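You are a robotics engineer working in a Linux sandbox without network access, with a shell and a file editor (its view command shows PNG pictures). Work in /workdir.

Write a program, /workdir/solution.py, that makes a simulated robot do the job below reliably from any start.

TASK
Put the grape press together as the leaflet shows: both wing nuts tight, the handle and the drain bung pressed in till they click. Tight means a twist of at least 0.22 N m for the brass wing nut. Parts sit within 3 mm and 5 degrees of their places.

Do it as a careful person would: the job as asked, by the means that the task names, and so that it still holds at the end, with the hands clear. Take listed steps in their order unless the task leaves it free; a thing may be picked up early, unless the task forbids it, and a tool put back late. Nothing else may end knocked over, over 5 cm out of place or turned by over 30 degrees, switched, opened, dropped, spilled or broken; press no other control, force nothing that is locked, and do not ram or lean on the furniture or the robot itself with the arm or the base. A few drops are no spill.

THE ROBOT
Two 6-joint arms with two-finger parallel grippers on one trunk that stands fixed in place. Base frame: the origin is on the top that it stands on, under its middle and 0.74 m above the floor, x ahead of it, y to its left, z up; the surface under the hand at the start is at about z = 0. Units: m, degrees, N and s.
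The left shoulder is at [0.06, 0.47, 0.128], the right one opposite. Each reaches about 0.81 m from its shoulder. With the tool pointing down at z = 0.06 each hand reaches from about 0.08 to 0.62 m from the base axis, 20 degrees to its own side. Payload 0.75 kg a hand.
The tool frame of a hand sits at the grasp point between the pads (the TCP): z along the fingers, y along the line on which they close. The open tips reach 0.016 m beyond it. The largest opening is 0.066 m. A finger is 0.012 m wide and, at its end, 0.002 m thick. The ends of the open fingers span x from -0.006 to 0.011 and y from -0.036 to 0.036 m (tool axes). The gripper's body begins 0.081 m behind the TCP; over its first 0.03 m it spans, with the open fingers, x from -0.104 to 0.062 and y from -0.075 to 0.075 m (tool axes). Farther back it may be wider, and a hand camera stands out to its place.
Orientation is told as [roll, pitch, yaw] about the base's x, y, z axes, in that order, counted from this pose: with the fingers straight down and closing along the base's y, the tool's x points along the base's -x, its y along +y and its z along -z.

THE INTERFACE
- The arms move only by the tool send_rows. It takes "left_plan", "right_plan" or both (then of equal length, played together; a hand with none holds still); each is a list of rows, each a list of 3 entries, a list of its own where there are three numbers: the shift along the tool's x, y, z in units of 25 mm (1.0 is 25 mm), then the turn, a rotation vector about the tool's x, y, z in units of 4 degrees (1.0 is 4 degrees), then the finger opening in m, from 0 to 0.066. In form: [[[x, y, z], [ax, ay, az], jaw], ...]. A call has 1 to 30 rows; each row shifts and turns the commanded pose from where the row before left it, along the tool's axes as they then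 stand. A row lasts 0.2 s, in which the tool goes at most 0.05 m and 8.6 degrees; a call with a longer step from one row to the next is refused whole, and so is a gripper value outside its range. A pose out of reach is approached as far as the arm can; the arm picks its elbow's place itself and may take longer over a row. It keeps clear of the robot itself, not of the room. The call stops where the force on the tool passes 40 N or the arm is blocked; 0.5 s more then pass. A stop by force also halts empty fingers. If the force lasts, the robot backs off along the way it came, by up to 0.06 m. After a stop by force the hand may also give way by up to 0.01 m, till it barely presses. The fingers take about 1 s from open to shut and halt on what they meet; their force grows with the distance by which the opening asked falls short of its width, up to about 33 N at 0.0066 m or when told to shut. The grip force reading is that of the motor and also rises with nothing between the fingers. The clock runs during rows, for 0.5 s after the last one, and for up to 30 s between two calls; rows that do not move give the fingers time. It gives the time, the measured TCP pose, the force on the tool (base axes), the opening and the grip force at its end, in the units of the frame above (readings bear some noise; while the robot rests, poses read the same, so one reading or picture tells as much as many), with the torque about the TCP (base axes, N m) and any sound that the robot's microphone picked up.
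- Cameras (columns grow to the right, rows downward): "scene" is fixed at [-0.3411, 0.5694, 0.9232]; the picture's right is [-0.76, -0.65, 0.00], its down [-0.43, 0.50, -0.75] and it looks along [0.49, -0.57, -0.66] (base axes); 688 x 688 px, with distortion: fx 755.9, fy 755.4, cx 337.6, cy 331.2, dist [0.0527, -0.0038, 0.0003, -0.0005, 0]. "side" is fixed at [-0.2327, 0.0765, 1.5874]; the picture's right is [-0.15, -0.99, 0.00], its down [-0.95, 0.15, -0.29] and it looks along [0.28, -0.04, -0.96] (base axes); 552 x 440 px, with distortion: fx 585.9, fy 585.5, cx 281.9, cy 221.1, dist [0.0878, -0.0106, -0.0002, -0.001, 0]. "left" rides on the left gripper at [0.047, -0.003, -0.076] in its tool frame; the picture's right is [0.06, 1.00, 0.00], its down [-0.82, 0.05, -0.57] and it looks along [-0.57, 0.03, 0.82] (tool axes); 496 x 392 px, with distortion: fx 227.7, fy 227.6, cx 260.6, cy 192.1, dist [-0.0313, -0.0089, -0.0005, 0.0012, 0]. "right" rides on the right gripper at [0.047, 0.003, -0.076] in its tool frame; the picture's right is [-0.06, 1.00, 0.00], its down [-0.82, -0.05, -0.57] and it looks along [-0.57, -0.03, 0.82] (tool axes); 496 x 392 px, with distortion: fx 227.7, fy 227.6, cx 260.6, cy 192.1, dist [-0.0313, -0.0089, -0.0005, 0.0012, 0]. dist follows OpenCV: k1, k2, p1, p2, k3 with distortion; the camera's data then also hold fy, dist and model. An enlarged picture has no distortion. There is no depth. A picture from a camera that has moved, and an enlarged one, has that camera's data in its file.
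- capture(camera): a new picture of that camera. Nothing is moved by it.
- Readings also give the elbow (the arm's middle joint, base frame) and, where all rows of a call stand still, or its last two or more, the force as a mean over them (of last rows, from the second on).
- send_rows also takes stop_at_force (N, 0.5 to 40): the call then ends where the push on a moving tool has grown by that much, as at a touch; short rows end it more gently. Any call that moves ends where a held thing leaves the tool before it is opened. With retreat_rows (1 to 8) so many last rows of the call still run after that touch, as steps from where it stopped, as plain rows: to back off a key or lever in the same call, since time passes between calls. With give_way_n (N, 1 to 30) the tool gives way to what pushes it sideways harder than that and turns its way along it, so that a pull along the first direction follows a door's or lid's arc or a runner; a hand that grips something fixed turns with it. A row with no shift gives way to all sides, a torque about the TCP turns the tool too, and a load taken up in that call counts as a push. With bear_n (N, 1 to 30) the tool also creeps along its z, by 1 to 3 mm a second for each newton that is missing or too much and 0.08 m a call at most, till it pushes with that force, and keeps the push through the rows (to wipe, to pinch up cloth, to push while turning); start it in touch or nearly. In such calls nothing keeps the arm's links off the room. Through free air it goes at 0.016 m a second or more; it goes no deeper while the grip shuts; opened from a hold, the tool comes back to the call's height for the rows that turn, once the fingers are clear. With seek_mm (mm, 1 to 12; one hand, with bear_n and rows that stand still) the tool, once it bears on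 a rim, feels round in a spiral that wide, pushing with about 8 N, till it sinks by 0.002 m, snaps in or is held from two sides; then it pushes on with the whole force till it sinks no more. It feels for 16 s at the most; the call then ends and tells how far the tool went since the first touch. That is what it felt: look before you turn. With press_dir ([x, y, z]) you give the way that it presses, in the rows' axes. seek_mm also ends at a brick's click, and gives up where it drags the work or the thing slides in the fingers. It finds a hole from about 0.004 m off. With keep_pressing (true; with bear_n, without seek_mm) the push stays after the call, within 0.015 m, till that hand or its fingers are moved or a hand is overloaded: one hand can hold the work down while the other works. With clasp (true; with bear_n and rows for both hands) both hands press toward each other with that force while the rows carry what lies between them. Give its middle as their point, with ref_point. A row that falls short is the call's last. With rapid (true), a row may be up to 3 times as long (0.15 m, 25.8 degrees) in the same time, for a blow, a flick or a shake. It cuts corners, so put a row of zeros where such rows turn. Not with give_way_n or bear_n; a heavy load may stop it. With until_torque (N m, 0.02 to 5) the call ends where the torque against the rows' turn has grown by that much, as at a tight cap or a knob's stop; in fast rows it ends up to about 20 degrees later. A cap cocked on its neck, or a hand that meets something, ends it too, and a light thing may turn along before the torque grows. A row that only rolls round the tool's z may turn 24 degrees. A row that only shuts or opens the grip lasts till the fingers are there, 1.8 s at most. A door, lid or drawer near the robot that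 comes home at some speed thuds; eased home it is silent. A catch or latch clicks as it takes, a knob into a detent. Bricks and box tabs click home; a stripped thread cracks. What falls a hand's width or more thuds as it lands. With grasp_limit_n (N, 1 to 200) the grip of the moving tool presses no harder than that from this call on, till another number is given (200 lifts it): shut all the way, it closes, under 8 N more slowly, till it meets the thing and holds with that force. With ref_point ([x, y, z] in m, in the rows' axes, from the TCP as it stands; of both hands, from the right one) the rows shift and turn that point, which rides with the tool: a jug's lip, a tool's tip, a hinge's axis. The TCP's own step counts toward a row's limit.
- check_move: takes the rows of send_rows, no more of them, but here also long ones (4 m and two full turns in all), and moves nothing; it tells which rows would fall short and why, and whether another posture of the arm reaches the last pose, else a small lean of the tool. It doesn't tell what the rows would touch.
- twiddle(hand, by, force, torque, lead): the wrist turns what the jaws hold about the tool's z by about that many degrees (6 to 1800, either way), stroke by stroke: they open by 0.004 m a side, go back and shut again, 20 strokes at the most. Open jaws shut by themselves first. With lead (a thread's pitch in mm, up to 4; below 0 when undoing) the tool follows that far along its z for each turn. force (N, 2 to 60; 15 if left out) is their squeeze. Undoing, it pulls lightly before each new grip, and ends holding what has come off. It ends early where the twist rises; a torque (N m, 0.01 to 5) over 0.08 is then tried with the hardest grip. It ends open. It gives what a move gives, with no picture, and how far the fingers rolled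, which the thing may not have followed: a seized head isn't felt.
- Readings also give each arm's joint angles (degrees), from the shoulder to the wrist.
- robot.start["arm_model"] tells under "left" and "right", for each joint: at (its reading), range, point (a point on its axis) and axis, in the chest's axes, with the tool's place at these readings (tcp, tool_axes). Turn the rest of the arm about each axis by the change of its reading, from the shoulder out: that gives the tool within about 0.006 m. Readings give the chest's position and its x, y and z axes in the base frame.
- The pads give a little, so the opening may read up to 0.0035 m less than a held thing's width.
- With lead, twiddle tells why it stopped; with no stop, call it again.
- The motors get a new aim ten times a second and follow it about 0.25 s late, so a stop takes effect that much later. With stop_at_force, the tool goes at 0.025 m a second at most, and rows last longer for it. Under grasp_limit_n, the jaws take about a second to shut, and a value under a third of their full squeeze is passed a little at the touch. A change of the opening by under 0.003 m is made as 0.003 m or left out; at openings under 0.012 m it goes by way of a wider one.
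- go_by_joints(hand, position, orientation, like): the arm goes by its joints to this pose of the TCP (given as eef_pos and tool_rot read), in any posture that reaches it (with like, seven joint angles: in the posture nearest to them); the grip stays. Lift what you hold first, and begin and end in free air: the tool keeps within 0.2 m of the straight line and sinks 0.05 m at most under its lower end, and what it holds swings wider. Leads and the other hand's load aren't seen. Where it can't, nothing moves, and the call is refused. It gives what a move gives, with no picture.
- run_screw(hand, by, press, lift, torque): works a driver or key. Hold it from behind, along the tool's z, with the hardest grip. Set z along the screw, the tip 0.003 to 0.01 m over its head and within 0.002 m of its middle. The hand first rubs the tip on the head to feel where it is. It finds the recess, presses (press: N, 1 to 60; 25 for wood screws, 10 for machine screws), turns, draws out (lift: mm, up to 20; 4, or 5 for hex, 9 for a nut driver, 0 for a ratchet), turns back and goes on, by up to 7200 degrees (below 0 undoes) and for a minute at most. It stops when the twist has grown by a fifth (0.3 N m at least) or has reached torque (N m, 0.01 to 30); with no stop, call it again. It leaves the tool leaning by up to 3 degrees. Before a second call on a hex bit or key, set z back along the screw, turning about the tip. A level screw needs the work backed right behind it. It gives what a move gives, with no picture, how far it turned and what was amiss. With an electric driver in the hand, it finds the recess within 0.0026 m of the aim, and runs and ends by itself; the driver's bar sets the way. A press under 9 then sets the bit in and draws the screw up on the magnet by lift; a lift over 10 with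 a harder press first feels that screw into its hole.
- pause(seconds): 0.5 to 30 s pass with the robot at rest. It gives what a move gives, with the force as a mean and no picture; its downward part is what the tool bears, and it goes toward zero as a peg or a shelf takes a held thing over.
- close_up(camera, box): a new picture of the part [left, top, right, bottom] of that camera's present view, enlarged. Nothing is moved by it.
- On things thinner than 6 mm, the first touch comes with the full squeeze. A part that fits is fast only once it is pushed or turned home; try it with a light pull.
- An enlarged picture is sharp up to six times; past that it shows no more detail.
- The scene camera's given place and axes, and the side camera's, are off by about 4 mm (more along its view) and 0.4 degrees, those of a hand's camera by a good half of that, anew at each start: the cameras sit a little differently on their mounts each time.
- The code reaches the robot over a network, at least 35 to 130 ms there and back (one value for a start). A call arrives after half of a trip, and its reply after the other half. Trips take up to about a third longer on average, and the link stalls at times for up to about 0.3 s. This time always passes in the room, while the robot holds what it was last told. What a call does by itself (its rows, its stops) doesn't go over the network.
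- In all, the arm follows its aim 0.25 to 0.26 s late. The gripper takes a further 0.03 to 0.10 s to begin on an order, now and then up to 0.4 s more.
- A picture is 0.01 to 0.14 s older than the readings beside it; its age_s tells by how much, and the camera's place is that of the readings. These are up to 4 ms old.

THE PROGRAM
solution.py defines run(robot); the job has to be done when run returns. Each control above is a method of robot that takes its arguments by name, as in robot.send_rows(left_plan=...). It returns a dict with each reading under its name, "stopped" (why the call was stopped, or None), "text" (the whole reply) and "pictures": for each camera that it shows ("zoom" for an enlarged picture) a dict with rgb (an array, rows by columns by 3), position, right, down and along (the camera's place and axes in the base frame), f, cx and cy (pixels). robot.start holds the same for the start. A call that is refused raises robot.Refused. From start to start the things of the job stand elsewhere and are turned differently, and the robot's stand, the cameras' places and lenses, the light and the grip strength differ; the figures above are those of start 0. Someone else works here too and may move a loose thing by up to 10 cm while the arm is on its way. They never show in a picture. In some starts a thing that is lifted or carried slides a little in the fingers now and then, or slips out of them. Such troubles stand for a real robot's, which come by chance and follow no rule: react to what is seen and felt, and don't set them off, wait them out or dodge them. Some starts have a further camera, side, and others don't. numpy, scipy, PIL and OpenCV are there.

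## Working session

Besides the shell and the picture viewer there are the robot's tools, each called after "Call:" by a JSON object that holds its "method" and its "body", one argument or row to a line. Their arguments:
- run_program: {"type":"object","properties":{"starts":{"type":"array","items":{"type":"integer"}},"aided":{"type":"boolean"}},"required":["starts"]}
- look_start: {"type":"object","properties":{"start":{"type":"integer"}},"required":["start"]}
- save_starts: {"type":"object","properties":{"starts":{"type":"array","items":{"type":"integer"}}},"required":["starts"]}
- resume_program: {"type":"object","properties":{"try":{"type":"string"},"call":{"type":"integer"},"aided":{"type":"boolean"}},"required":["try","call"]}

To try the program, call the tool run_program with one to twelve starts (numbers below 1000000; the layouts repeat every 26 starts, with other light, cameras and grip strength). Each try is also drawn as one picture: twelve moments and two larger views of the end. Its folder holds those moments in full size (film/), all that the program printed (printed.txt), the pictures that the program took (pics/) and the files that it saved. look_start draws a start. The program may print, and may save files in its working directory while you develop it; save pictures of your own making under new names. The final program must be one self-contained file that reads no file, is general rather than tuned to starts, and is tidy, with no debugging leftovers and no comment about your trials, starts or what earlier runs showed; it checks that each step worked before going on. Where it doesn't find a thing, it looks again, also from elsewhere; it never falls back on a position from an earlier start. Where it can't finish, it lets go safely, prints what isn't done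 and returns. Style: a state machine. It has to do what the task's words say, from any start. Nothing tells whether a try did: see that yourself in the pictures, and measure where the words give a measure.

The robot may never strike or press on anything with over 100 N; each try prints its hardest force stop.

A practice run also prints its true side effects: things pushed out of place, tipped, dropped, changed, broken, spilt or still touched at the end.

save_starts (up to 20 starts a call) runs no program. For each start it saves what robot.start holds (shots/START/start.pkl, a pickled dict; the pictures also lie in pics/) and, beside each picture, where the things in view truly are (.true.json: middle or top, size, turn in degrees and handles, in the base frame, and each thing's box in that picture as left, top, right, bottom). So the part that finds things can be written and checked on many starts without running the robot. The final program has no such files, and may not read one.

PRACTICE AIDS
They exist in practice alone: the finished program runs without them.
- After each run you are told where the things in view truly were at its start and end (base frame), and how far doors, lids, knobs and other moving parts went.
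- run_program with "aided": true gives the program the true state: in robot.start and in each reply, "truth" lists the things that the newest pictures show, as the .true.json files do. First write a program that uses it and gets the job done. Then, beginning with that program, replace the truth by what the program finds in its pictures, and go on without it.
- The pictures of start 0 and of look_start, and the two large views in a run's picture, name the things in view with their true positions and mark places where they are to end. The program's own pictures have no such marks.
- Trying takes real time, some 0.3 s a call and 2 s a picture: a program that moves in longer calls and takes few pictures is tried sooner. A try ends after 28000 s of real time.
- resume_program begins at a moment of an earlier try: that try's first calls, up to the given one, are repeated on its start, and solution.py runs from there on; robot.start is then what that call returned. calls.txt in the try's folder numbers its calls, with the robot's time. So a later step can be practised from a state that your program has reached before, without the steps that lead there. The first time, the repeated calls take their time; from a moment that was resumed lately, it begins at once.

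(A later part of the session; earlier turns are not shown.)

```bash
cd /workdir && cat src/d_vision.py
```

```text
# ---------------------------------------------------------------- pictures

class Picture:
    """A picture with its lens and the pose of its camera."""

    def __init__(self, data, camera=None, white=None):
        self.rgb = np.ascontiguousarray(data["rgb"])
        self.size = np.array(self.rgb.shape[1::-1])
        self.f = np.array([data["f"], data.get("fy", data["f"])])
        self.centre = np.array([data["cx"], data["cy"]])
        self.dist = np.array(data["dist"], float) if "dist" in data else None
        if camera is None:
            axes = np.stack([data["right"], data["down"], data["along"]], 1)
            camera = pose(data["position"], Rotation.from_matrix(axes).as_matrix())
        self.camera = camera
        self.arm = self.reading = self.width = None
        self.log = np.log(cv2.GaussianBlur(self.rgb.astype(np.float32), (0, 0), 0.7) + 12.0)
        self.white = self._table_colour() if white is None else white
        self.log -= self.white
        self._grain, self._likeness = {}, {}

    def _table_colour(self):
        """The bench top's colour, which stands for the light and the camera's cast."""
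        log = self.log[::4, ::4].reshape(-1, 3)
        log = log[log[:, 1] > math.log(70)]
        chroma = log[:, :2] - log[:, 1:]
        cast, level = np.array([0.125, 0.175]), math.log(110)
        for radius in (0.09, 0.06, 0.04):
            near = np.abs(chroma - cast).max(1) < radius
            if near.sum() > 300:
                cast, level = np.median(chroma[near], 0), np.median(log[near, 1])
        return np.float32([level + cast[0], level, level - cast[1]])

    def grain(self, blur):
        """Per pixel the direction of the edges near it, as a doubled angle weighted by their strength."""
        if blur not in self._grain:
            grey = self.log.mean(2, keepdims=True)
            mixed = np.concatenate([grey, 2 * (self.log - grey)], 2)
            gx, gy = (cv2.Sobel(mixed, cv2.CV_32F, *d, scale=0.25) for d in ((1, 0), (0, 1)))
            xx, yy, xy = (gx * gx).sum(2), (gy * gy).sum(2), (gx * gy).sum(2)
            field = np.stack([xx - yy, 2 * xy], 2) / (xx + yy + 0.12 ** 2)[..., None]
            self._grain[blur] = cv2.GaussianBlur(field, (0, 0), blur) * np.float32(max(1.0, 0.6 * blur))
        return self._grain[blur]

    def likeness(self, material):
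        if material not in self._likeness:
            self._likeness[material] = np.float32(likeness(self.log, material))
        return self._likeness[material]

    def pixels(self, points):
        """Where points, given in the camera's axes, show."""
        xy = points[..., :2] / np.maximum(points[..., 2:], 1e-3)
        if self.dist is not None:
            k1, k2, p1, p2 = self.dist[:4]
            x, y = xy[..., 0], xy[..., 1]
            r2 = np.minimum(x * x + y * y, 2.5)
            s = 1 + k1 * r2 + k2 * r2 * r2
            xy = np.stack([x * s + 2 * p1 * x * y + p2 * (r2 + 2 * x * x),
                           y * s + p1 * (r2 + 2 * y * y) + 2 * p2 * x * y], -1)
        return xy * self.f + self.centre

    def project(self, points):
        return self.pixels(place(inverse(self.camera), points))

    def inside(self, uv, border=0.0):
        return np.all((uv >= border) & (uv <= self.size - 1 - border), axis=-1)


def triangles_in_view(placed):
    """The faces of (mesh, pose in the camera) pairs that look at the camera."""
    found = [np.zeros((0, 3, 3))]
    for mesh, T in placed:
        tri = place(T, mesh.corners)[mesh.faces]
        facing = np.einsum("ij,ij->i", np.cross(tri[:, 1] - tri[:, 0], tri[:, 2] - tri[:, 0]), tri[:, 0]) < 0
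        found.append(tri[facing & (tri[:, :, 2].max(1) > 0.005)])
    return np.concatenate(found)


def hidden(points, tri, gap=0.5 * MM):
    """Which points lie behind one of the triangles; all in the camera's axes."""
    out = np.zeros(len(points), bool)
    if not len(points) or not len(tri):
        return out
    uv = (points[:, :2] / points[:, 2:]).astype(np.float32)
    flat = (tri[:, :, :2] / np.maximum(tri[:, :, 2:], 1e-5)).astype(np.float32)
    lo, hi = flat.min(1), flat.max(1)
    near = np.all((lo <= uv.max(0)) & (hi >= uv.min(0)), axis=1)
    tri, lo, hi = tri[near], lo[near], hi[near]
    i, j = np.nonzero((uv[:, :1] >= lo[:, 0]) & (uv[:, :1] <= hi[:, 0]) & (uv[:, 1:] >= lo[:, 1]) & (uv[:, 1:] <= hi[:, 1]))
    sides = np.cross(tri, np.roll(tri, -1, axis=1))
    w = np.einsum("ijk,ik->ij", sides[j], points[i])
    volume = np.einsum("ij,ij->i", sides[:, 0], tri[:, 2])
    within = np.all(w <= 0, axis=1)
    i, reach = i[within], volume[j[within]] / np.minimum(w[within].sum(1), -1e-30)
    out[i[(1 - reach) * np.linalg.norm(points[i], axis=1) > gap]] = True
    return out


class Outline:
    """Sample points on the edges of one mesh that a picture shows."""

    def __init__(self, picture, mesh, T, tri, spacing=4.0, limit=700):
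        corners = place(T, mesh.corners)
        a, b = corners[mesh.edges[:, 0]], corners[mesh.edges[:, 1]]
        n = mesh.normals @ T[:3, :3].T
        facing = -np.einsum("ijk,ik->ij", n, a) / np.linalg.norm(a, axis=1, keepdims=True)
        front = facing > 0
        border = front[:, 0] != front[:, 1]
        crease = front.all(1) & (np.einsum("ij,ij->i", n[:, 0], n[:, 1]) < 0.8) & (facing.min(1) > 0.1)
        use = np.flatnonzero((border | crease | (mesh.rim & (facing[:, 0] > 0.15)))
                             & (np.minimum(a[:, 2], b[:, 2]) > 0.01))
        length = np.minimum(np.linalg.norm(picture.pixels(a[use]) - picture.pixels(b[use]), axis=1), 1500)
        ends = np.cumsum(length)
        total = ends[-1] if len(use) else 0.0
        spacing = max(spacing, total / (3 * limit))
        at = np.arange(spacing / 2, total, spacing)
        k = np.searchsorted(ends, at)
        edge, share = use[k], 1 - (ends[k] - at) / length[k]
        points = a[edge] + share[:, None] * (b[edge] - a[edge])
        uv = picture.pixels(points)
        along = picture.pixels(points + 1e-3 * (b[edge] - a[edge])) - uv
        along /= np.maximum(np.linalg.norm(along, axis=1, keepdims=True), 1e-12)
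        keep = np.flatnonzero(picture.inside(uv, 3))
        keep = keep[~hidden(points[keep], tri)]
        if len(keep) > limit:
            keep = keep[np.linspace(0, len(keep) - 1, limit).astype(int)]
        self.edge, self.share = edge[keep], share[keep]
        self.points = place(inverse(T), points[keep])
        self.rim, self.border = mesh.rim[self.edge], border[self.edge]
        self.material = mesh.edge_material[self.edge]
        own_side = np.where(front[self.edge, 0] & ~self.rim, 1.0, -1.0)
        self.normal = np.stack([-along[keep, 1], along[keep, 0]], 1) * own_side[:, None]

    def __len__(self):
        return len(self.points)


def soft(x):
    return 0.5 + 0.5 * np.tanh(x)


def likeness(log, material):
    """From 0 to 1, how well colours, taken relative to the bench top's, suit a material."""
    a, b, v = log[..., 0] - log[..., 1], log[..., 1] - log[..., 2], log[..., 1]
    if material == RED:
        return soft((a - 0.22) / 0.1) * soft((0.5 * a - b - 0.02) / 0.08)
    if material == OAK:
        return soft((a + b - 0.17) / 0.07) * soft((b - 0.3 * a) / 0.06) * soft((a - 0.3 * b) / 0.05)
    if material == BRASS:
        return soft((b - 1.7 * a - 0.1) / 0.1) * soft((b - 0.22) / 0.1)
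    if material == BLACK:
        return soft((-0.4 - v) / 0.2) * soft((0.03 - a - b) / 0.08)
    if material == TIN:
        return soft((-0.04 - a - b) / 0.04) * soft((v + 0.75) / 0.2)
    if material == PAPER:
        return soft((v - 0.22) / 0.1) * soft(-(a + b) / 0.05)
    return np.full(a.shape, 0.6, np.float32)


def suits(log, materials):
    """likeness for rows of colours, each row with a material of its own."""
    out = np.empty(log.shape[:-1], np.float32)
    for material in np.unique(materials):
        rows = materials == material
        out[rows] = likeness(log[rows], material)
    return out


def edge_profiles(picture, outline, uv, reach):
    """How much each place within reach along each sample's normal looks like its edge."""
    step = 0.5 if reach <= 8 else 1.0
    pad = int(2 / step)
    s = np.arange(-reach - 2, reach + 2.01, step, dtype=np.float32)
    n = outline.normal.astype(np.float32)
    line = uv.astype(np.float32)[:, None] + s[None, :, None] * n[:, None]
    along = np.stack([n[:, 1], -n[:, 0]], 1)[:, None]
    colour = sum(cv2.remap(picture.log, line + k * along, None, cv2.INTER_LINEAR, borderMode=cv2.BORDER_REPLICATE)
                 for k in (-1.2, 0.0, 1.2)) / 3
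    half = pad // 2
    change = colour[:, pad + half:-half] - colour[:, half:-pad - half]
    grey = change.mean(2)
    strength = np.sqrt(grey ** 2 + 4 * ((change - grey[..., None]) ** 2).sum(2))
    strength = np.where(outline.rim[:, None], np.maximum(-grey, 0), strength)
    return s[pad:-pad], strength, 0.1 + 0.9 * suits(colour[:, :-2 * pad], outline.material)


def edge_candidates(picture, outline, uv, reach, count=4):
    """The few best edge places of each sample, as offsets along its normal with weights."""
    s, strength, like = edge_profiles(picture, outline, uv, reach)
    lo, mid, hi = strength[:, :-2], strength[:, 1:-1], strength[:, 2:]
    weight = np.where((mid >= lo) & (mid > hi), mid ** 2 / (mid ** 2 + 0.1 ** 2) * like[:, 1:-1], 0)
    fine = s[1:-1] + (s[1] - s[0]) * 0.5 * (lo - hi) / np.minimum(lo - 2 * mid + hi, -1e-9)
    best = np.argsort(-weight, axis=1)[:, :count]
    weight = np.take_along_axis(weight, best, 1)
    return np.where(weight > 0, np.take_along_axis(fine, best, 1), 0), weight


class View:
    """A picture, its camera's pose in some frame, and the things there that may be in the way."""

    def __init__(self, picture, camera, blockers=()):
        self.picture, self.to_camera = picture, inverse(camera)
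        self.blockers = triangles_in_view([(mesh, self.to_camera @ T) for mesh, T in blockers])
        self._clear = None

    def sight(self, points):
        """For a grid of far points: their pixels, and weights that are zero where they do not show."""
        picture = self.picture
        if self._clear is None:
            uv = np.stack(np.meshgrid(*(np.arange(4, n, 8) for n in picture.size)), -1)
            rays = np.concatenate([(uv - picture.centre) / picture.f, np.ones(uv.shape[:2] + (1,))], 2) * 3
            clear = np.float32(~hidden(rays.reshape(-1, 3), self.blockers)).reshape(uv.shape[:2])
            self._clear = cv2.erode(clear, np.ones((3, 3)))
        local = place(self.to_camera, points).astype(np.float32)
        uv, depth = picture.pixels(local).astype(np.float32), local[..., 2]
        height = (inverse(self.to_camera)[2, 3] - points[..., 2]).astype(np.float32)
        sharpness = np.minimum(picture.f[0] / np.maximum(depth, 0.05) / 600, 1.5) * height ** 2 / (local ** 2).sum(-1)
        return uv, cv2.remap(self._clear, uv / 8 - 0.5, None, cv2.INTER_NEAREST) * (depth > 0.05) * sharpness ** 2

    def outline(self, mesh, T, **options):
        T = self.to_camera @ T
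        return Outline(self.picture, mesh, T, np.concatenate([self.blockers, triangles_in_view([(mesh, T)])]), **options)

    def pixels(self, T, points):
        return self.picture.pixels(place(self.to_camera @ T, points))

    def scale(self, point):
        """Pixels per metre at a point."""
        return self.picture.f[0] / max(0.03, place(self.to_camera, point)[2])


class Fit:
    """A fitted pose with its covariance, the share of the edge samples that were found, and their number."""

    def __init__(self, T, cov=None, share=0.0, count=0):
        self.T, self.cov, self.share, self.count = T, cov, share, count


def spread(shift, angle):
    """The covariance of a nudge from standard deviations in mm and degrees."""
    return np.diag(np.r_[np.broadcast_to(shift, 3) * MM, np.broadcast_to(angle, 3) * DEG] ** 2 + 1e-12)


def about(cov, lever):
    """The covariance of a body's nudge, told for the point that lies `lever` from the one it was told for."""
    A = np.eye(6)
    A[:3, 3:] = np.cross(np.eye(3), lever).T
    return A @ cov @ A.T


def turned(cov, R):
    A = np.kron(np.eye(2), R)
    return A @ cov @ A.T


def fit_pose(mesh, prior, cov, views, start=None, widths=(3, 2, 1.2, 0.8, 0.6)):
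    """Slides a mesh onto the edges in the views, from a start pose and with a prior."""
    stiffness = np.linalg.inv(cov)
    x = np.zeros(6) if start is None else offset(prior, start)
    result = Fit(nudged(prior, x), cov)
    fine = max(1.0, 0.35 * MM * max(view.scale(prior[:3, 3]) for view in views))
    for index, width in enumerate(np.maximum(widths, 0.6 * fine)):
        T = nudged(prior, x)
        if index % 2 == 0:
            outlines = [(view, view.outline(mesh, T, spacing=3.0)) for view in views]
        rows = []
        for view, outline in outlines:
            if len(outline):
                uv = view.pixels(T, outline.points)
                moved = [view.pixels(nudged(T, 1e-5 * e), outline.points) - uv for e in np.eye(6)]
                rows.append(((np.stack(moved, 1) * outline.normal[:, None]).sum(2) / 1e-5,
                             *edge_candidates(view.picture, outline, uv, max(3, int(2.5 * width)))))
        if not rows:
            break
        J, places, weight = (np.concatenate(column) for column in zip(*rows))
        step, noise = np.zeros(6), 6 * width ** 2
        for _ in range(7):
            p = weight * np.exp(-0.5 * ((places - (J @ step)[:, None]) / width) ** 2)
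            p /= p.sum(1, keepdims=True) + 0.1
            H = J.T @ (J * p.sum(1, keepdims=True)) / noise + stiffness
            step = np.linalg.solve(H, J.T @ (p * places).sum(1) / noise - stiffness @ x)
        x = offset(prior, nudged(T, step))
        found = (weight * np.exp(-0.5 * ((places - (J @ step)[:, None]) / fine) ** 2)).max(1)
        result = Fit(nudged(prior, x), np.linalg.inv(H), float(found.mean()), len(found))
    return result


def pose_scores(mesh, T, nudges, views, blur):
    """How well the mesh's edges meet the pictures' at each small nudge of the pose T."""
    total, count = np.zeros(len(nudges)), 0
    turns = Rotation.from_rotvec(nudges[:, 3:]).as_matrix()
    for view in views:
        outline = view.outline(mesh, T, spacing=3.0, limit=160)
        if not len(outline):
            continue
        picture, R = view.picture, view.to_camera[:3, :3]
        points = np.einsum("kij,nj->nki", R @ turns, outline.points @ T[:3, :3].T)
        uv = picture.pixels(points + place(view.to_camera, T[:3, 3] + nudges[:, :3])).astype(np.float32)
        n = outline.normal.astype(np.float32)
        doubled = np.stack([n[:, 0] ** 2 - n[:, 1] ** 2, 2 * n[:, 0] * n[:, 1]], 1)
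        edge = (cv2.remap(picture.grain(blur), uv, None, cv2.INTER_LINEAR) * doubled[:, None]).sum(2)
        colour = cv2.remap(picture.log, uv - (1.5 + blur) * n[:, None], None, cv2.INTER_NEAREST)
        total += (np.minimum(edge, 0.8) * (0.25 + 0.75 * suits(colour, outline.material))).sum(0)
        count += len(outline)
    return total / max(count, 20)


def find_pose(mesh, prior, cov, views, tries=3, samples=1500):
    """Searches the prior's spread for the mesh, and fits it from the most promising poses."""
    values, axes = np.linalg.eigh(cov)
    draws = np.random.default_rng(0).uniform(-2.5, 2.5, (samples, 6))
    draws[0] = 0
    nudges = draws * np.sqrt(np.maximum(values, 0)) @ axes.T
    reach = max(view.scale(prior[:3, 3]) for view in views) * math.sqrt(np.linalg.eigvalsh(cov[:3, :3])[-1])
    blur = 1.5 if reach < 8 else 3.0 if reach < 25 else 5.0
    scores = pose_scores(mesh, prior, nudges, views, blur) - 0.002 * (draws ** 2).sum(1)
    corners = place(pose(R=prior[:3, :3]), mesh.corners[::max(1, len(mesh.corners) // 12)])
    apart = 1.5 * blur / max(view.scale(prior[:3, 3]) for view in views)
    fits = [fit_pose(mesh, prior, cov, views)] if tries > 1 else []
    for _ in range(tries):
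        best = nudges[np.argmax(scores)]
        fits.append(fit_pose(mesh, prior, cov, views, nudged(prior, best), (1.3 * blur, blur, 1.5, 1.0, 0.8, 0.6)))
        d = nudges - best
        scores[np.linalg.norm(d[:, None, :3] + np.cross(d[:, None, 3:], corners), axis=2).max(1) < apart] = -1
    stiffness = np.linalg.inv(cov)
    return max(fits, key=lambda f: f.share * min(1.0, f.count / 30)
               - 0.002 * offset(prior, f.T) @ stiffness @ offset(prior, f.T))
```

```bash
cd /workdir && cat src/e_arm.py src/f_space.py
```

```text
# ---------------------------------------------------------------- the arms

UPPER_ARM, FOREARM, WRIST = np.array([0.05955, 0, 0.3]), 0.3, 0.1997
JOINT_MIN = np.array([-171, -100, 22, -171, -101, -171]) * DEG
JOINT_MAX = np.array([171, 66, 170, 171, 122, 171]) * DEG
FINGERS_DOWN = np.diag([-1.0, 1.0, -1.0])
OPEN = 0.066
ROW_TIME = 0.2

LINK_MASSES = np.array([0.79, 0.32, 0.41, 0.115, 0.6])
SAG = np.array([0, 0.2, 0.1, 0.9, 0.8, 0]) * DEG           # per N m of the arm's own weight
GIVE = np.array([0.42, 0.42, 0.25, 1.5, 1.5, 2.0]) * DEG   # per N m of load
PLAY = np.array([0.22, 0.52, 0.25, 0.25, 0.28, 0.38]) * DEG
PLAY_GROWTH = np.array([0, 0.1, 0.08, 0, 0, 0]) * DEG      # per N m
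CREEP = np.array([0.1, 0.14, 0.12, 0.2, 0.15, 0.22]) * DEG  # per second, at full play

FINGER_SECTIONS = [(16, -4, 8.5, 0, 2), (-46, -23, 28, 3.5, 22), (-53, -25, 30.5, 4, 23), (-60, -24, 27, 4.5, 23),
                   (-81, -14, 18, 5, 23)]
FINGERS = [in_mm(hull([(x, side * y, z) for z, x0, x1, y0, y1 in FINGER_SECTIONS
                       for x in (x0, x1) for y in (y0, y1)], BLACK)) for side in (1, -1)]


def finger_edges():
    """The edges at which the open fingers stand out against the bench in their own camera."""
    corners = np.array([(-12.3, 2.3, -25), (-0.9, 0, 16), (9, 0, 16), (9, 1.3, 16), (17.2, 13.6, -20)]) * MM + Y * OPEN / 2
    edges = np.array([(1, 0), (2, 1), (4, 3), (5, 6), (6, 7), (8, 9)])
    return Mesh(np.vstack([corners, corners * (1, -1, 1)]), [], STEEL, edges, np.tile(-UP, (6, 2, 1)),
                np.ones(6, bool), np.full(6, STEEL))


class Stopped(Exception):
    """A move was cut short."""


def angles_of(R):
    return Rotation.from_matrix(R @ FINGERS_DOWN).as_euler("xyz", degrees=True).tolist()


class Arm:
    """One arm: its kinematics, its calibration, and moves that make up for sag and friction.

    Joint vectors are true angles, that is readings plus the calibrated offsets.
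    """

    def __init__(self, robot, hand):
        self.robot, self.hand = robot, hand
        self.side = 1 if hand == "left" else -1
        self.shoulder = np.add(robot.start["chest position"], robot.start["arm_model"][hand]["point"][1])
        self.offsets, self.mount_error = np.zeros(6), np.zeros(6)
        self.bias, self.more_play = np.zeros(6), np.zeros(6)
        self.jaw, self.load, self.push, self.aim = OPEN, None, None, None
        self.read(robot.start)
        self.lens = self.nominal_mount = self.white = None

    # kinematics

    def chain(self, q):
        """The tool's pose, and a point on and the direction of each joint's axis."""
        R1 = rot_z(q[0])
        elbow = self.shoulder + R1 @ rot_y(q[1]) @ UPPER_ARM
        R3 = R1 @ rot_y(q[1] + q[2])
        wrist = elbow + R3[:, 2] * FOREARM
        R4 = R3 @ rot_z(q[3])
        R6 = R4 @ rot_y(q[4]) @ rot_z(q[5])
        return (pose(wrist + R6[:, 2] * WRIST, R6), np.array([self.shoulder, self.shoulder, elbow, wrist, wrist, wrist]),
                np.array([UP, R1[:, 1], R1[:, 1], R3[:, 2], R4[:, 1], R6[:, 2]]))

    def forward(self, q):
        return self.chain(q)[0]

    def jacobian(self, q, point=None):
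        T, points, axes = self.chain(q)
        return np.vstack([np.cross(axes, (T[:3, 3] if point is None else point) - points).T, axes.T])

    def postures(self, T):
        """The joint vectors within the limits that put the tool at T."""
        d = T[:3, 3] - T[:3, 2] * WRIST - self.shoulder
        upper, kink = norm(UPPER_ARM), math.atan2(UPPER_ARM[0], UPPER_ARM[2])
        cosine = (d @ d - upper ** 2 - FOREARM ** 2) / (2 * upper * FOREARM)
        if abs(cosine) > 1:
            return []
        bend, waist = math.acos(cosine), math.atan2(d[1], d[0])
        lean = (math.atan2(math.hypot(d[0], d[1]), d[2]) - kink
                - math.atan2(FOREARM * math.sin(bend), upper + FOREARM * cosine))
        M = (rot_z(waist) @ rot_y(lean + bend + kink)).T @ T[:3, :3]
        roll, pitch, spin = math.atan2(M[1, 2], M[0, 2]), math.acos(min(1.0, M[2, 2])), math.atan2(M[2, 1], -M[2, 0])
        both = [np.array([waist, lean, bend + kink, *w])
                for w in ((roll, pitch, spin), (wrap(roll + math.pi), -pitch, wrap(spin + math.pi)))]
        return [q for q in both if self.allows(q)]

    def allows(self, q):
        return bool(np.all((q - self.offsets >= JOINT_MIN) & (q - self.offsets <= JOINT_MAX)))

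    def strain(self, q):
        """How awkward a posture is: stretched, folded, near a limit, or with a straight or twisted wrist."""
        margin = np.minimum(q - self.offsets - JOINT_MIN, JOINT_MAX - q + self.offsets).min()
        excess = np.array([(60 - q[2] / DEG) / 13, (q[2] / DEG - 140) / 15, (12 - margin / DEG) / 6,
                           (28 - abs(q[4]) / DEG) / 12, (abs(q[3]) / DEG - 50) / 70])
        return float((np.maximum(excess, 0) ** 2).sum())

    def posture_near(self, T, q, within=40 * DEG):
        return next((p for p in self.postures(T) if np.abs(p - q).max() < within), None)

    def solve(self, T, q, weight=1e-3):
        """The joint vector near q that suits the pose T best."""
        start, scale = q, np.array([1, 1, 1, 0.1, 0.1, 0.1])
        for _ in range(4):
            J = self.jacobian(q) * scale[:, None]
            q = q + np.linalg.solve(J.T @ J + weight ** 2 * np.eye(6),
                                    J.T @ (offset(self.forward(q), T) * scale) + weight ** 2 * (start - q))
        return q

    def straight(self, q, T, step=0.01):
        """Joint vectors along the straight line from q to the pose T, or None where there are none."""
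        start = self.forward(q)
        way = offset(start, T)
        count = max(1, math.ceil(max(norm(way[:3]) / step, norm(way[3:]) / (5 * DEG))))
        path = [q]
        for k in range(1, count + 1):
            path.append(self.posture_near(nudged(start, way * k / count), path[-1], 25 * DEG))
            if path[-1] is None:
                return None
        return path

    # readings

    def read(self, reply):
        angles = np.radians(reply[self.hand + "_joint angles"])[[0, 1, 3, 4, 5, 6]]
        angles[[0, 3, 5]] *= -self.side
        R = Rotation.from_euler("xyz", reply[self.hand + "_tool_rot"], degrees=True).as_matrix() @ FINGERS_DOWN
        self.reading = self.solve(pose(reply[self.hand + "_eef_pos"], R), angles, 0.1)
        self.width = reply[self.hand + "_width"]
        self.force = np.array(reply[self.hand + "_force"])
        self.reply = reply

    @property
    def q(self):
        return self.reading + self.offsets

    @property
    def tool(self):
        return self.forward(self.q)

    @property
    def mount(self):
        return nudged(self.nominal_mount, self.mount_error)

    def camera(self, reading):
        return self.forward(reading + self.offsets) @ self.mount

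    def read_mount(self):
        self.read(self.robot.pause(seconds=3.0))
        self.lens = Picture(self.robot.capture(camera=self.hand)["pictures"][self.hand])
        self.nominal_mount = inverse(self.forward(self.reading)) @ self.lens.camera

    def photo(self, box=None):
        """A new picture of the hand camera, or an enlarged part of it."""
        if box is None:
            data = self.robot.capture(camera=self.hand)["pictures"][self.hand]
        else:
            data = self.robot.close_up(camera=self.hand, box=[int(v) for v in box])["pictures"]["zoom"]
        picture = Picture(data, white=self.white)
        self.reading = self.solve(picture.camera @ inverse(self.nominal_mount), self.reading, 0.01)
        picture.arm, picture.reading, picture.width = self, self.reading, self.width
        return picture

    def fingers(self, T, width):
        return [(mesh, T @ pose((0, side * width / 2, 0))) for mesh, side in zip(FINGERS, (1, -1))]

    # moves

    def command(self, q, drag):
        """The joint command that holds the arm at q; drag, from -1 to 1, is the friction to be overcome."""
        T, points, axes = self.chain(q)
        shoulder, elbow, wrist = points[0], points[2], points[3]
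        centres = np.array([shoulder + 0.68 * (elbow - shoulder), elbow + 0.35 * (wrist - elbow),
                            elbow + 0.83 * (wrist - elbow), wrist + 0.045 * T[:3, 2], wrist + 0.11 * T[:3, 2]])
        levers = np.cross(axes, UP) * 9.81
        carried = np.triu(np.ones((6, 6)))[:, 1:] * LINK_MASSES
        own = np.einsum("jk,jki,ji->j", carried, centres[None] - points[:, None], levers)
        load = np.zeros(6)
        if self.load is not None:
            mass, centre = self.load
            load = mass * np.einsum("ji,ji->j", place(T, centre) - points, levers)
        if self.push is not None:
            force, point = self.push
            load = load - np.cross(axes, place(T, point) - points) @ force
        play = PLAY + PLAY_GROWTH * np.abs(own + load) + self.more_play
        return q - self.offsets - SAG * own - GIVE * load + self.bias + drag * play

    def take_aim(self):
        """Sets the commanded pose outright, so that later rows start from a known one."""
        self.aim = self.forward(self.command(self.q, 0))
        self.read(self.robot.go_by_joints(hand=self.hand, position=self.aim[:3, 3].tolist(),
                                          orientation=angles_of(self.aim[:3, :3])))

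    def paced(self, path, speed):
        """The path cut into one joint vector per row, easing in and out."""
        path = np.array(path)
        poses = [self.forward(q) for q in path]
        cost = [max(norm(d[:3]) / 0.036, norm(d[3:]) / (7.4 * DEG), np.abs(b - a).max() / (10 * DEG))
                for a, b, d in zip(path, path[1:], map(offset, poses, poses[1:]))]
        speed = np.broadcast_to(speed, len(path))
        at = np.r_[0, np.cumsum(cost / np.minimum(speed[1:], speed[:-1]))]
        count = math.ceil(at[-1] + 0.9) if at[-1] > 0.5 else 1
        steps = np.ones(count)
        steps[[0, -1]] = 0.5
        marks = np.r_[0, np.cumsum(steps)] / steps.sum() * at[-1]
        return np.stack([np.interp(marks, at, column) for column in path.T], 1)

    def rows_to(self, aims):
        rows, before = [], self.aim
        for aim in aims:
            way = offset(before, aim)
            count = max(1, math.ceil(max(norm(way[:3]) / 0.049, norm(way[3:]) / (8.5 * DEG))))
            marks = [nudged(before, way * k / count) for k in range(count + 1)]
            for a, b in zip(marks, marks[1:]):
                step = inverse(a) @ b
                rows.append(([(step[:3, 3] / 0.025).tolist(), (turn_vector(step[:3, :3]) / (4 * DEG)).tolist(), self.jaw], b))
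            before = aim
        return rows

    def send(self, aims, **options):
        rows = self.rows_to(aims)
        for first in range(0, len(rows), 30):
            part = rows[first:first + 30]
            self.read(self.robot.send_rows(**{self.hand + "_plan": [row for row, _ in part]}, **options))
            self.aim = part[-1][1]
            if self.reply["stopped"]:
                self.aim = self.forward(self.reading)
                raise Stopped(self.reply["stopped"])

    def follow(self, path, speed=1.0, **options):
        """Moves along the joint vectors of a path and comes to rest at its end."""
        self.track(self.paced(path, speed), **options)

    def sway_to(self, T, point, sway, twist=0.0, turning=1.0, rows=28, period=7):
        """A short move to T, during which a point in the tool's axes swings by `sway` and twists to and fro.

        The direction of the swing turns, so that the point crosses its middle from all sides.
        """
        J = self.jacobian(self.q, place(self.tool, point))[[0, 1, 2, 5]] * np.array([1, 1, 0.5, 0.1])[:, None]
        share = J.T * np.array([1, 0.002, 0.5, 1, 1, 1])[:, None]
        phase = np.arange(rows + 1) * 2 * math.pi / period
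        size = np.interp(np.linspace(0, 1, rows + 1), [0, 0.1, 0.85, 1], [0, 0.7, 1.2, 0])
        way = np.exp(1j * phase) if turning == 1 else np.sin(phase) * np.exp(1j * (turning * phase + np.random.uniform(0, 6.3)))
        wanted = size * np.array([sway * way.real, sway * way.imag, 0 * phase, 0.1 * twist * np.sin(0.62 * phase)])
        swaying = share @ np.linalg.solve(J @ share + 1e-4 * np.eye(4), wanted)
        self.track(self.solve(T, self.q) + swaying.T, learn=False, sinking=True, relax=False)

    def track(self, marks, learn=True, relax=True, sinking=False, **options):
        """Plays one joint vector per row."""
        marks = np.vstack([marks[:1], marks, marks[-1:]])
        steps = np.vstack([np.zeros(6), np.diff(marks, axis=0), np.zeros(6)])
        drags = np.clip((steps[:-2] + 1.01 * steps[1:-1] + steps[2:]) / (3 * ROW_TIME * CREEP), -1, 1)
        if sinking:
            drags[:, 1] = 1
        aims = [self.forward(self.command(q, drag)) for q, drag in zip(marks[1:], drags)]
        if relax:
            aims.append(self.forward(self.command(marks[-1], 0)))
        self.send(aims, **options)
        if learn:
            drag = drags[-1]
            miss = np.clip(marks[-1] - self.q, -0.6 * DEG, 0.6 * DEG) * (np.abs(drag) > 0.5)
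            self.bias += 0.35 * miss
            self.more_play = np.clip(self.more_play + 0.35 * miss * np.sign(drag), -0.6 * PLAY, 1.5 * PLAY)

    def settle(self, T, points=((0, 0, 0),), tolerance=0.5 * MM, tries=3):
        """Small moves until points, given in the tool's axes, lie where the pose T puts them; height counts less."""
        for attempt in range(tries + 1):
            miss = np.linalg.norm((place(self.tool, points) - place(T, points)) * (1, 1, 0.4), axis=1).max()
            if miss < tolerance or attempt == tries:
                return miss
            self.follow([self.q, self.solve(T, self.q)], 0.3)

    def set_jaw(self, width, **options):
        self.jaw = float(np.clip(width, 0, OPEN))
        self.send([self.aim], **options)

# ---------------------------------------------------------------- clearance and paths

def gaps(balls, solids, far=0.03, floor=0.0):
    """For each set of balls (x, y, z, radius), its least distance from the solids and the bench top."""
    balls = np.asarray(balls)
    least = np.minimum((balls[..., 2] - balls[..., 3]).min(1) - floor, far)
    if not solids:
        return least
    low = balls[..., 2] - balls[..., 3] < max(s.high[2] for s in solids) + far
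    owner, balls = np.nonzero(low)[0], balls[low]
    if not len(balls):
        return least
    centres, radii = balls[:, :3], balls[:, 3]
    lows, highs = centres - radii[:, None] - far, centres + radii[:, None] + far
    all_low, all_high = lows.min(0), highs.max(0)
    for solid in solids:
        if np.all(solid.low < all_high) and np.all(solid.high > all_low):
            near = np.flatnonzero(np.all((lows < solid.high) & (highs > solid.low), axis=1))
            if len(near):
                np.minimum.at(least, owner[near], solid.distance(centres[near]) - radii[near])
    return least


def finger_balls():
    sections = np.array(FINGER_SECTIONS, float)[::-1]
    balls = []
    for z in np.r_[np.arange(16, -25, -3.0), np.arange(-27, -82, -6.0)]:
        x0, x1, y0, y1 = (np.interp(z, sections[:, 0], sections[:, k]) for k in range(1, 5))
        xs = np.linspace(x0, x1, 2 + int((x1 - x0) / 11))
        balls += [(x, y, z, (16 - z) / 40) for x in xs for y in (y0, y1)]
        balls += [(x, (y0 + y1) / 2, z, (16 - z) / 40) for x in (x0, x1) if y1 - y0 > 10]
    return np.array(balls) * MM


FINGER_BALLS = finger_balls()
BODY_BALLS = np.array([(x, y, -92, 14) for x in (-7, 10) for y in np.linspace(-65, 65, 9)]
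                      + [(-82, y, z, 25) for y in (-6, 6) for z in (-112, -122)]
                      + [(-50, 0, -126, 18), (48, 0, -87, 16), (30, 0, -95, 14), (0, -25, -112, 20), (0, 25, -112, 20)]
                      + [(0, 0, z, 36) for z in (-128, -152, -176, -200)]) * MM


def hand_balls(width):
    finger = FINGER_BALLS + (0, width / 2, 0, 0)
    return np.vstack([finger, finger * (1, -1, 1, 1), BODY_BALLS])


def balls_at(T, balls):
    return np.column_stack([place(T, balls[:, :3]), balls[:, 3]])


def arm_balls(arm, q, balls):
    """The balls that ride with the tool, and those of the forearm."""
    T, points, _ = arm.chain(q)
    forearm = np.column_stack([np.linspace(points[2], points[3], 9)[:-1], np.full(8, 0.036)])
    return np.vstack([balls_at(T, balls), forearm])


def path_gaps(arm, path, balls, solids, far=0.03):
    return gaps([arm_balls(arm, q, balls) for q in path], solids, far)


def arched(arm, start, goal, height):
    """The joint line between two postures, with the wrist lifted by a height between its ends."""
    reach = norm(arm.forward(start)[:3, 3] - arm.forward(goal)[:3, 3]) + 2 * height
    count = max(3, math.ceil(max(reach / 0.018, np.abs(goal - start).max() / (5 * DEG))))
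    path = []
    for s in np.linspace(0, 1, count + 1):
        lift = height * min(1.0, 6 * s * (1 - s)) if height else 0.0
        eased = s if not height else s * s * (3 - 2 * s)
        q = start + eased * (goal - start)
        if lift:
            d = arm.chain(q)[1][3] - arm.shoulder + UP * lift
            length = min(norm(d), max(0.54, norm(d - UP * lift)))
            upper, kink = norm(UPPER_ARM), math.atan2(UPPER_ARM[0], UPPER_ARM[2])
            bend = math.acos((length ** 2 - upper ** 2 - FOREARM ** 2) / (2 * upper * FOREARM))
            lean = (math.acos(min(1.0, d[2] / length)) - kink
                    - math.atan2(FOREARM * math.sin(bend), upper + FOREARM * math.cos(bend)))
            pitch = q[4] + (q[1] + q[2] - lean - bend - kink) * math.cos(q[3])
            pitch = np.clip(pitch, JOINT_MIN[4] + arm.offsets[4], JOINT_MAX[4] + arm.offsets[4])
            q = np.array([q[0], lean, bend + kink, q[3], pitch, q[5]])
        path.append(q)
    return path


def keeps_clear(arm, path, balls, solids, margin):
    """Whether a path keeps a margin from the solids; near its ends, as much as they allow."""
    found = path_gaps(arm, path, balls, solids, margin)
    tips = np.array([arm.forward(q)[:3, 3] for q in path])
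    way = np.r_[0, np.cumsum(np.maximum(np.linalg.norm(np.diff(tips, axis=0), axis=1),
                                        0.1 * np.abs(np.diff(path, axis=0)).max(1)))]
    near_ends = np.minimum(found[0] + 0.15 * np.maximum(way - 0.03, 0), found[-1] + 0.15 * np.maximum(way[-1] - way - 0.03, 0))
    return bool(np.all(found >= np.minimum(margin, 0.8 * near_ends - 0.0005)))


def ways_out(arm, q, balls, solids):
    """Straight strokes that lead from a posture into freer air, the most promising first."""
    T, here = arm.forward(q), path_gaps(arm, [q], balls, solids)[0]
    shifts = [UP * z for z in (0.05, 0.12)] + [d * r + UP * z for d in around(12) for r, z in ((0.045, 0.005), (0.09, 0.02))]
    found = []
    for shift in shifts:
        path = arm.straight(q, shifted(T, shift), 0.006)
        if path is not None and arm.strain(path[-1]) < max(3.0, arm.strain(q)):
            room = path_gaps(arm, path, balls, solids)
            if room.min() > min(0.75 * here - 0.0005, 0.008):
                found.append((room[-1] + room.min() - 0.05 * norm(shift[:2]) - 0.004 * arm.strain(path[-1]), path))
    return [path for _, path in sorted(found, key=lambda pair: -pair[0])]


def free_path(arm, start, goal, balls, solids, margin=0.02):
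    """A joint path that keeps clear of the solids, or None."""
    def bridge(out, into):
        for height in (0, 0.03, 0.06, 0.1, 0.15, 0.2):
            middle = arched(arm, out[-1], into[-1], height)
            if keeps_clear(arm, middle, balls, solids, margin):
                return out[:-1] + middle + into[-2::-1]
        return None
    path = bridge([start], [goal])
    if path is None:
        outs, intos = ([[q]] + ways_out(arm, q, balls, solids)[:4] for q in (start, goal))
        pairs = sorted(itertools.product(range(len(outs)), range(len(intos))), key=sum)[1:]
        path = next(filter(None, (bridge(outs[i], intos[j]) for i, j in pairs)), None)
    return path
```

```bash
cd /workdir && cat src/g_find.py src/h_cell.py
```

```text
# ---------------------------------------------------------------- finding things on the bench

CELL = 0.004
BENCH = np.array([(-0.075, -0.76), (0.66, 0.76)])


def seen_from_above(mesh, rest):
    """A mesh at rest as small masks, one for each material and height: +1 on it, -0.7 around it."""
    tri = place(rest, mesh.corners)[mesh.faces]
    reach = math.ceil(np.hypot(tri[..., 0], tri[..., 1]).max() / CELL) + 4
    x, y = (np.mgrid[-reach:reach + 1, -reach:reach + 1] + 0.01) * CELL
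    top, material = np.full(x.shape, -1.0), np.zeros(x.shape, int)
    for corners, made_of in zip(tri, mesh.material):
        a, b, c = corners
        area = (b[0] - a[0]) * (c[1] - a[1]) - (b[1] - a[1]) * (c[0] - a[0])
        if area > 1e-9:
            w = [((u[0] - x) * (v[1] - y) - (u[1] - y) * (v[0] - x)) / area for u, v in ((b, c), (c, a), (a, b))]
            z = w[0] * a[2] + w[1] * b[2] + w[2] * c[2]
            hit = (np.minimum.reduce(w) >= 0) & (z > top)
            top[hit], material[hit] = z[hit], made_of
    away, nearest = distance_transform_edt(top < 0, return_indices=True)
    storey = max(0.012, top.max() / 8)
    level, material = np.round(top / storey)[tuple(nearest)], material[tuple(nearest)]
    inside, around = (away == 0) & (material != STEEL), (away > 1.5) & (away < 3.2)
    weight = inside / inside.sum() - 0.7 * around / around.sum()
    groups = {(m, h) for m, h in zip(material[inside].tolist(), level[inside].tolist())}
    return [(m, h * storey, np.float32(weight * ((material == m) & (level == h)))) for m, h in sorted(groups)]


class Survey:
    """Colour maps of a part of the bench, put together from several views, and the things that they show."""

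    def __init__(self, views, area=BENCH):
        low, high = np.maximum(area[0], BENCH[0]), np.minimum(area[1], BENCH[1])
        self.grid = np.stack(np.meshgrid(*map(np.arange, low, high, (CELL, CELL)), indexing="ij"), -1)
        self.views = views
        self.masks = [np.ones(view.picture.size[::-1], np.float32) for view in views]

    def explain(self, mesh, T):
        """Leaves the pixels of a known thing out of the maps."""
        for view, mask in zip(self.views, self.masks):
            tri = triangles_in_view([(mesh, view.to_camera @ T)])
            tri = tri[(tri[..., 2] > 0.02).all(1)]
            shape = np.zeros(mask.shape, np.uint8)
            for corners in np.round(view.picture.pixels(tri)).astype(np.int32):
                cv2.fillConvexPoly(shape, corners, 1)
            reach = 1 + 2 * math.ceil(min(2 * MM * view.scale(T[:3, 3]), 12))
            mask[cv2.dilate(shape, np.ones((reach, reach))) > 0] = 0

    def layer(self, material, z):
        points = np.concatenate([self.grid, np.full(self.grid.shape[:2] + (1,), z)], 2)
        total, count = 0.0, 0.02
        for view, mask in zip(self.views, self.masks):
            uv, weight = view.sight(points)
            fresh = cv2.remap(mask, uv, None, cv2.INTER_NEAREST)
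            total = total + weight * fresh * cv2.remap(view.picture.likeness(material), uv, None, cv2.INTER_LINEAR)
            count = count + weight * (0.1 + 0.9 * fresh)
        return np.float32(total / count)

    def places(self, kind, rest, count):
        """The best few (score, pose) pairs for a kind of thing in one of its resting poses."""
        period = 2 * math.pi / max(1, kind.turns if rest[2, 2] > 0.9 else 1)
        steps = 1 if rest[2, 2] > 0.9 and not kind.turns else math.ceil(period * max(kind.radius, 0.02) / 0.012)
        yaws = np.arange(-24, 25, 4) * DEG if kind is LEAFLET else np.arange(steps) * period / steps
        masks, scores = [(self.layer(material, z), mask) for material, z, mask in seen_from_above(kind.mesh, rest)], []
        size = len(masks[0][1])
        for yaw in yaws:
            M = cv2.getRotationMatrix2D(((size - 1) / 2,) * 2, yaw / DEG, 1)
            scores.append(sum(cv2.filter2D(layer, -1, cv2.warpAffine(mask, M, (size, size)),
                                           borderType=cv2.BORDER_REPLICATE) for layer, mask in masks))
        best, which, found = np.max(scores, 0), np.argmax(scores, 0), []
        for _ in range(count):
            cell = np.unravel_index(np.argmax(best), best.shape)
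            found.append((float(best[cell]), flat_pose(*self.grid[cell], yaws[which[cell]]) @ rest))
            best[np.linalg.norm(self.grid - self.grid[cell], axis=2) < max(0.025, 0.6 * kind.radius)] = -1
        return found

    def check(self, kind, T, looks=3):
        """Fits the edges of a thing in the views that show it best; gives the share found and the pose."""
        points = place(T, kind.balls[None, ::3, :3])
        weights = [view.sight(points)[1].mean() for view in self.views]
        views = [self.views[k] for k in np.argsort(weights)[::-1][:looks] if weights[k] > 0]
        doubt = max(4, 40 * kind.radius)
        cov = about(spread((doubt, doubt, 0.5), (0.3, 0.3, max(2, 0.3 / kind.radius))), T[:3, 3] - place(T, kind.centre))
        starts = [T] if T[2, 2] > 0.9 else [T, spun(T, place(T, kind.centre), math.pi)]
        results = [(0.0, T)]
        for start in starts if views else ():
            fits = [find_pose(kind.mesh, start, cov, [view], 1, 400) for view in views]
            shares = np.array([fit.share * min(1.0, fit.count / 25) for fit in fits])
            nudge = shares ** 3 @ [offset(start, fit.T) for fit in fits] / max((shares ** 3).sum(), 1e-9)
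            results.append((float(shares.mean()), nudged(start, nudge)))
        return max(results, key=lambda result: result[0])

    def find(self, kind, tries=5):
        """The likeliest place of a thing, as a score from 0 to 1 and a pose."""
        seeds = sorted((seed for rest in kind.rests for seed in self.places(kind, rest, tries)), key=lambda seed: -seed[0])
        found = [(0.0, None)]
        for score, T in seeds[:tries]:
            if score > max(0.2, 0.7 * seeds[0][0]):
                share, T = self.check(kind, T)
                found.append((math.sqrt(score * share), T))
        return max(found, key=lambda pair: pair[0])


# ---------------------------------------------------------------- calibration

class Calibration:
    """Joint offsets and camera mounts of both arms and the base's pose, from sightings of the base."""

    ARM_SPREAD = np.r_[np.array([1.0, 0.7, 0.7, 2.5, 1.5, 2.5]) * DEG, [2 * MM] * 3, [0.25 * DEG] * 3]

    def __init__(self, arms, base):
        self.arms, self.first, self.base = arms, base, base
        self.stiffness = np.diag(np.r_[self.ARM_SPREAD, self.ARM_SPREAD, 8 * MM, 8 * MM, 0.5 * MM, 1.5 * DEG] ** -2.0)
        self.x, self.cov = np.zeros(28), np.linalg.inv(self.stiffness)
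        self.sightings = []

    def slopes(self, arm, reading):
        """How the base's apparent misplacement changes with the unknowns."""
        q, J = reading + arm.offsets, np.zeros((6, 28))
        axes, first = arm.forward(q)[:3, :3], 12 * self.arms.index(arm)
        J[:, first:first + 6] = arm.jacobian(q, self.base[:3, 3])
        J[:3, first + 6:first + 9] = J[3:, first + 9:first + 12] = axes
        J[:3, first + 9:first + 12] = np.cross(axes.T, self.base[:3, 3] - arm.camera(reading)[:3, 3]).T
        J[[0, 1, 2, 5], [24, 25, 26, 27]] = -1
        return J

    def doubt(self, arm, reading):
        J = self.slopes(arm, reading)
        return J @ self.cov @ J.T

    def add_fingers(self, arm, pictures):
        """Places a camera on its hand by the fingertips that it sees."""
        views = [View(picture, arm.nominal_mount) for picture in pictures]
        cov = about(spread(2, 0.25), -arm.nominal_mount[:3, 3])
        fit = fit_pose(finger_edges(), np.eye(4), cov, views, widths=(6, 4, 3, 2, 1.5, 1, 0.7, 0.6))
        if fit.share > 0.45:
            self.sightings.append((arm, None, inverse(arm.nominal_mount) @ fit.T, np.linalg.inv(spread(0.35, 0.5))))
            self.solve()

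    def add(self, arm, reading, fit):
        seen = inverse(arm.camera(reading)) @ fit.T
        self.sightings.append((arm, reading, seen, np.linalg.inv(fit.cov + spread((0.15, 0.15, 0.4), 0.1))))
        self.solve()

    def misfit(self, arm, reading, seen):
        if reading is not None:
            return self.slopes(arm, reading), offset(self.base, arm.camera(reading) @ seen)
        J, first = np.zeros((6, 28)), 12 * self.arms.index(arm) + 6
        J[:, first:first + 6] = np.eye(6)
        J[:3, first + 3:first + 6] = np.cross(np.eye(3), -arm.mount[:3, 3]).T
        return J, offset(np.eye(4), arm.mount @ seen)

    def solve(self):
        for round_ in range(5):
            H, g = self.stiffness.copy(), self.stiffness @ self.x
            for arm, reading, seen, weight in self.sightings:
                J, miss = self.misfit(arm, reading, seen)
                weight = weight / (1 + (miss @ weight @ miss / 12 if round_ > 1 else 0))
                H, g = H + J.T @ weight @ J, g + J.T @ weight @ miss
            self.cov = np.linalg.inv(H)
            self.x = self.x - self.cov @ g
            for arm, values in zip(self.arms, self.x[:24].reshape(2, 12)):
                arm.offsets, arm.mount_error = values[:6], values[6:]
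            self.base = nudged(self.first, np.r_[self.x[24:27], 0, 0, self.x[27]])


def viewpoints(arm, target, distances, slants=(0, 20, 40), aside=-13 * DEG):
    """Postures from which the hand camera has the target between the open fingers."""
    toward, found = rot_y(aside), []
    for slant in slants:
        for bearing in np.arange(0, 360, 45) if slant else (0,):
            for spin in np.arange(0, 360, 30):
                R = rot_z(bearing * DEG) @ rot_y(slant * DEG) @ rot_z(spin * DEG) @ FINGERS_DOWN
                for distance in distances:
                    T = pose(target - R[:, 2] * distance, R @ toward.T) @ pose(-arm.mount[:3, 3])
                    found += [q for q in arm.postures(T) if q[4] > 20 * DEG and abs(q[3]) < 80 * DEG and q[2] > 50 * DEG]
    return found


def travel_time(arm, a, b):
    d = offset(arm.forward(a), arm.forward(b))
    return max(norm(d[:3]) / 0.16, np.abs(a - b).max() / (37 * DEG))

# ---------------------------------------------------------------- the work cell

STAND = [tube(54, 0, 90), tube(36, 0, 700)] + [tube(r, 0, z, at=(60, y)) for y in (470, -470)
                                                for r, z in ((106, 22), (78, 90), (62, 180))]
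UNSEEN = [box(2000, 2000, 0, 195), box(400, 2000, 0, 265, at=(690, 0))]
SURVEY_SPOTS = [(0.2, 0.64), (0.43, 0.56), (0.22, 0.36), (0.44, 0.3), (0.1, 0.16), (0.36, 0.06)]


class Cell:
    """Both arms, their cameras, and what they have seen of the bench."""

    def __init__(self, robot):
        self.robot = robot
        self.arms = [Arm(robot, hand) for hand in HANDS]
        self.fixed_cameras = [name for name in robot.start["pictures"] if name not in HANDS]
        self.calibration, self.pictures, self.things = None, [], []

    def home(self, arm):
        return np.array([-8 * arm.side, -22, 88, 0, 105, -8 * arm.side]) * DEG

    def view(self, picture, blockers=()):
        arm = picture.arm
        if arm is None:
            return View(picture, picture.camera, blockers)
        tool = arm.forward(picture.reading + arm.offsets)
        return View(picture, tool @ arm.mount, arm.fingers(tool, picture.width) + list(blockers))

    def fixed_photo(self, name):
        return Picture(self.robot.capture(camera=name)["pictures"][name])

    def go_high(self, arm, q):
        path = free_path(arm, arm.q, q, hand_balls(OPEN), STAND + UNSEEN)
        if path is not None:
            arm.follow(path)
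        return path is not None

    def high_viewpoints(self, arm, target, distances, **options):
        found = viewpoints(arm, target, distances, **options)
        clear = path_gaps(arm, found, hand_balls(OPEN), STAND + UNSEEN, 0.04)
        return [q for q, gap in zip(found, clear) if gap > 0.03]

    def rise(self):
        for arm in self.arms:
            arm.aim = arm.forward(arm.command(arm.q, 0))
            for top in (0.29, 0.26, 0.23):
                path = arm.straight(arm.q, raised(arm.tool, max(0.005, top - arm.tool[2, 3])))
                if path is not None:
                    arm.follow(path, learn=False)
                    break
            arm.take_aim()
            arm.read_mount()

    def survey(self, arm, spots):
        for x, y in spots:
            target = np.array([x, y * arm.side, 0])

            def cost(q):
                ray = unit(target - arm.camera(q - arm.offsets)[:3, 3])
                return travel_time(arm, arm.q, q) + 6 * (1 + ray[2])
            for q in sorted(self.high_viewpoints(arm, target, (0.36, 0.42), aside=-22 * DEG), key=cost):
                if self.go_high(arm, q):
                    self.pictures.append(arm.photo())
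                    break
        arm.white = np.median([picture.white for picture in self.pictures if picture.arm is arm], 0)

    def find_base(self):
        views = [self.view(picture) for picture in self.pictures]
        fits = []
        for group in [views] + [[view] for view in views]:
            for score, T in Survey(group).places(BASE, np.eye(4), 1):
                if score > 0.35:
                    fits += [(find_pose(BASE.mesh, T, spread((10, 10, 6), (2, 2, 5)), [view]), view) for view in group[:1]]
        fit, view = max(fits, key=lambda pair: pair[0].share * min(1, pair[0].count / 250)
                        + 0.2 * (pair[1].picture.arm is None))
        self.calibration = Calibration(self.arms, flat_pose(*fit.T[:2, 3], yaw_of(fit.T)))
        for arm in self.arms:
            self.calibration.add_fingers(arm, [picture for picture in self.pictures if picture.arm is arm])
        return fit

    def sight_base(self, picture, blockers=(), least=0.42):
        """Fits the base in a hand camera's picture and, if it shows well, improves the calibration."""
        calibration = self.calibration
        doubt = calibration.doubt(picture.arm, picture.reading)
        wide = np.trace(doubt[:3, :3]) > (5 * MM) ** 2
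        fit = find_pose(BASE.mesh, calibration.base, doubt + spread(1.5, 0.5), [self.view(picture, blockers)],
                        tries=4 if wide else 1, samples=5000 if wide else 300)
        good = fit.share > least and fit.count > 150
        if good:
            calibration.add(picture.arm, picture.reading, fit)
        return fit if good else None

    def calibrate(self, arm, wanted=7):
        calibration, seen = self.calibration, 0
        options = self.high_viewpoints(arm, calibration.base[:3, 3] + UP * 0.03, (0.3, 0.34))
        noise = np.linalg.inv(spread((0.3, 0.3, 0.8), 0.25))

        def worth(q):
            gain = np.linalg.slogdet(np.eye(6) + noise @ calibration.doubt(arm, q - arm.offsets))[1]
            time = travel_time(arm, arm.q, q)
            return (gain if seen else 0) - 0.35 * time - 0.05 * time ** 2
        while options and seen < wanted:
            q = options.pop(int(np.argmax([worth(q) for q in options])))
            if arm.allows(q) and self.go_high(arm, q):
                self.pictures.append(arm.photo())
                seen += self.sight_base(self.pictures[-1]) is not None
        return seen

    def find_things(self):
        survey = Survey([self.view(picture) for picture in self.pictures])
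        self.base = Thing(BASE, self.calibration.base)
        self.things = [self.base]
        survey.explain(BASE.mesh, self.base.T)
        for kind in (LEAFLET, FULL_RACK, FULL_RACK, BEAM, FOLLOWER, HOOP, TOP, CRADLE, HANDLE, BLOCK, NUT, NUT, BUNG):
            score, T = survey.find(kind)
            if score > 0.3:
                survey.explain(kind.mesh, T)
                self.things.append(Thing(RACK if kind is FULL_RACK else kind, T))
                if kind is FULL_RACK:
                    self.things += [Thing(STAVE, T @ pose(np.r_[at, RACK_FLOOR_Z] * MM)) for at in POCKETS]
        self.pictures = []

    def all(self, kind):
        return [thing for thing in self.things if thing.kind is kind]

    def loose(self, kind):
        return [thing for thing in self.all(kind) if thing.seat is None]

    def solids(self, *without):
        return STAND + [solid for thing in self.things if thing not in without for solid in thing.solids()]

    def blockers(self, *without):
        return [(thing.kind.mesh, thing.T) for thing in self.things if thing not in without]
```

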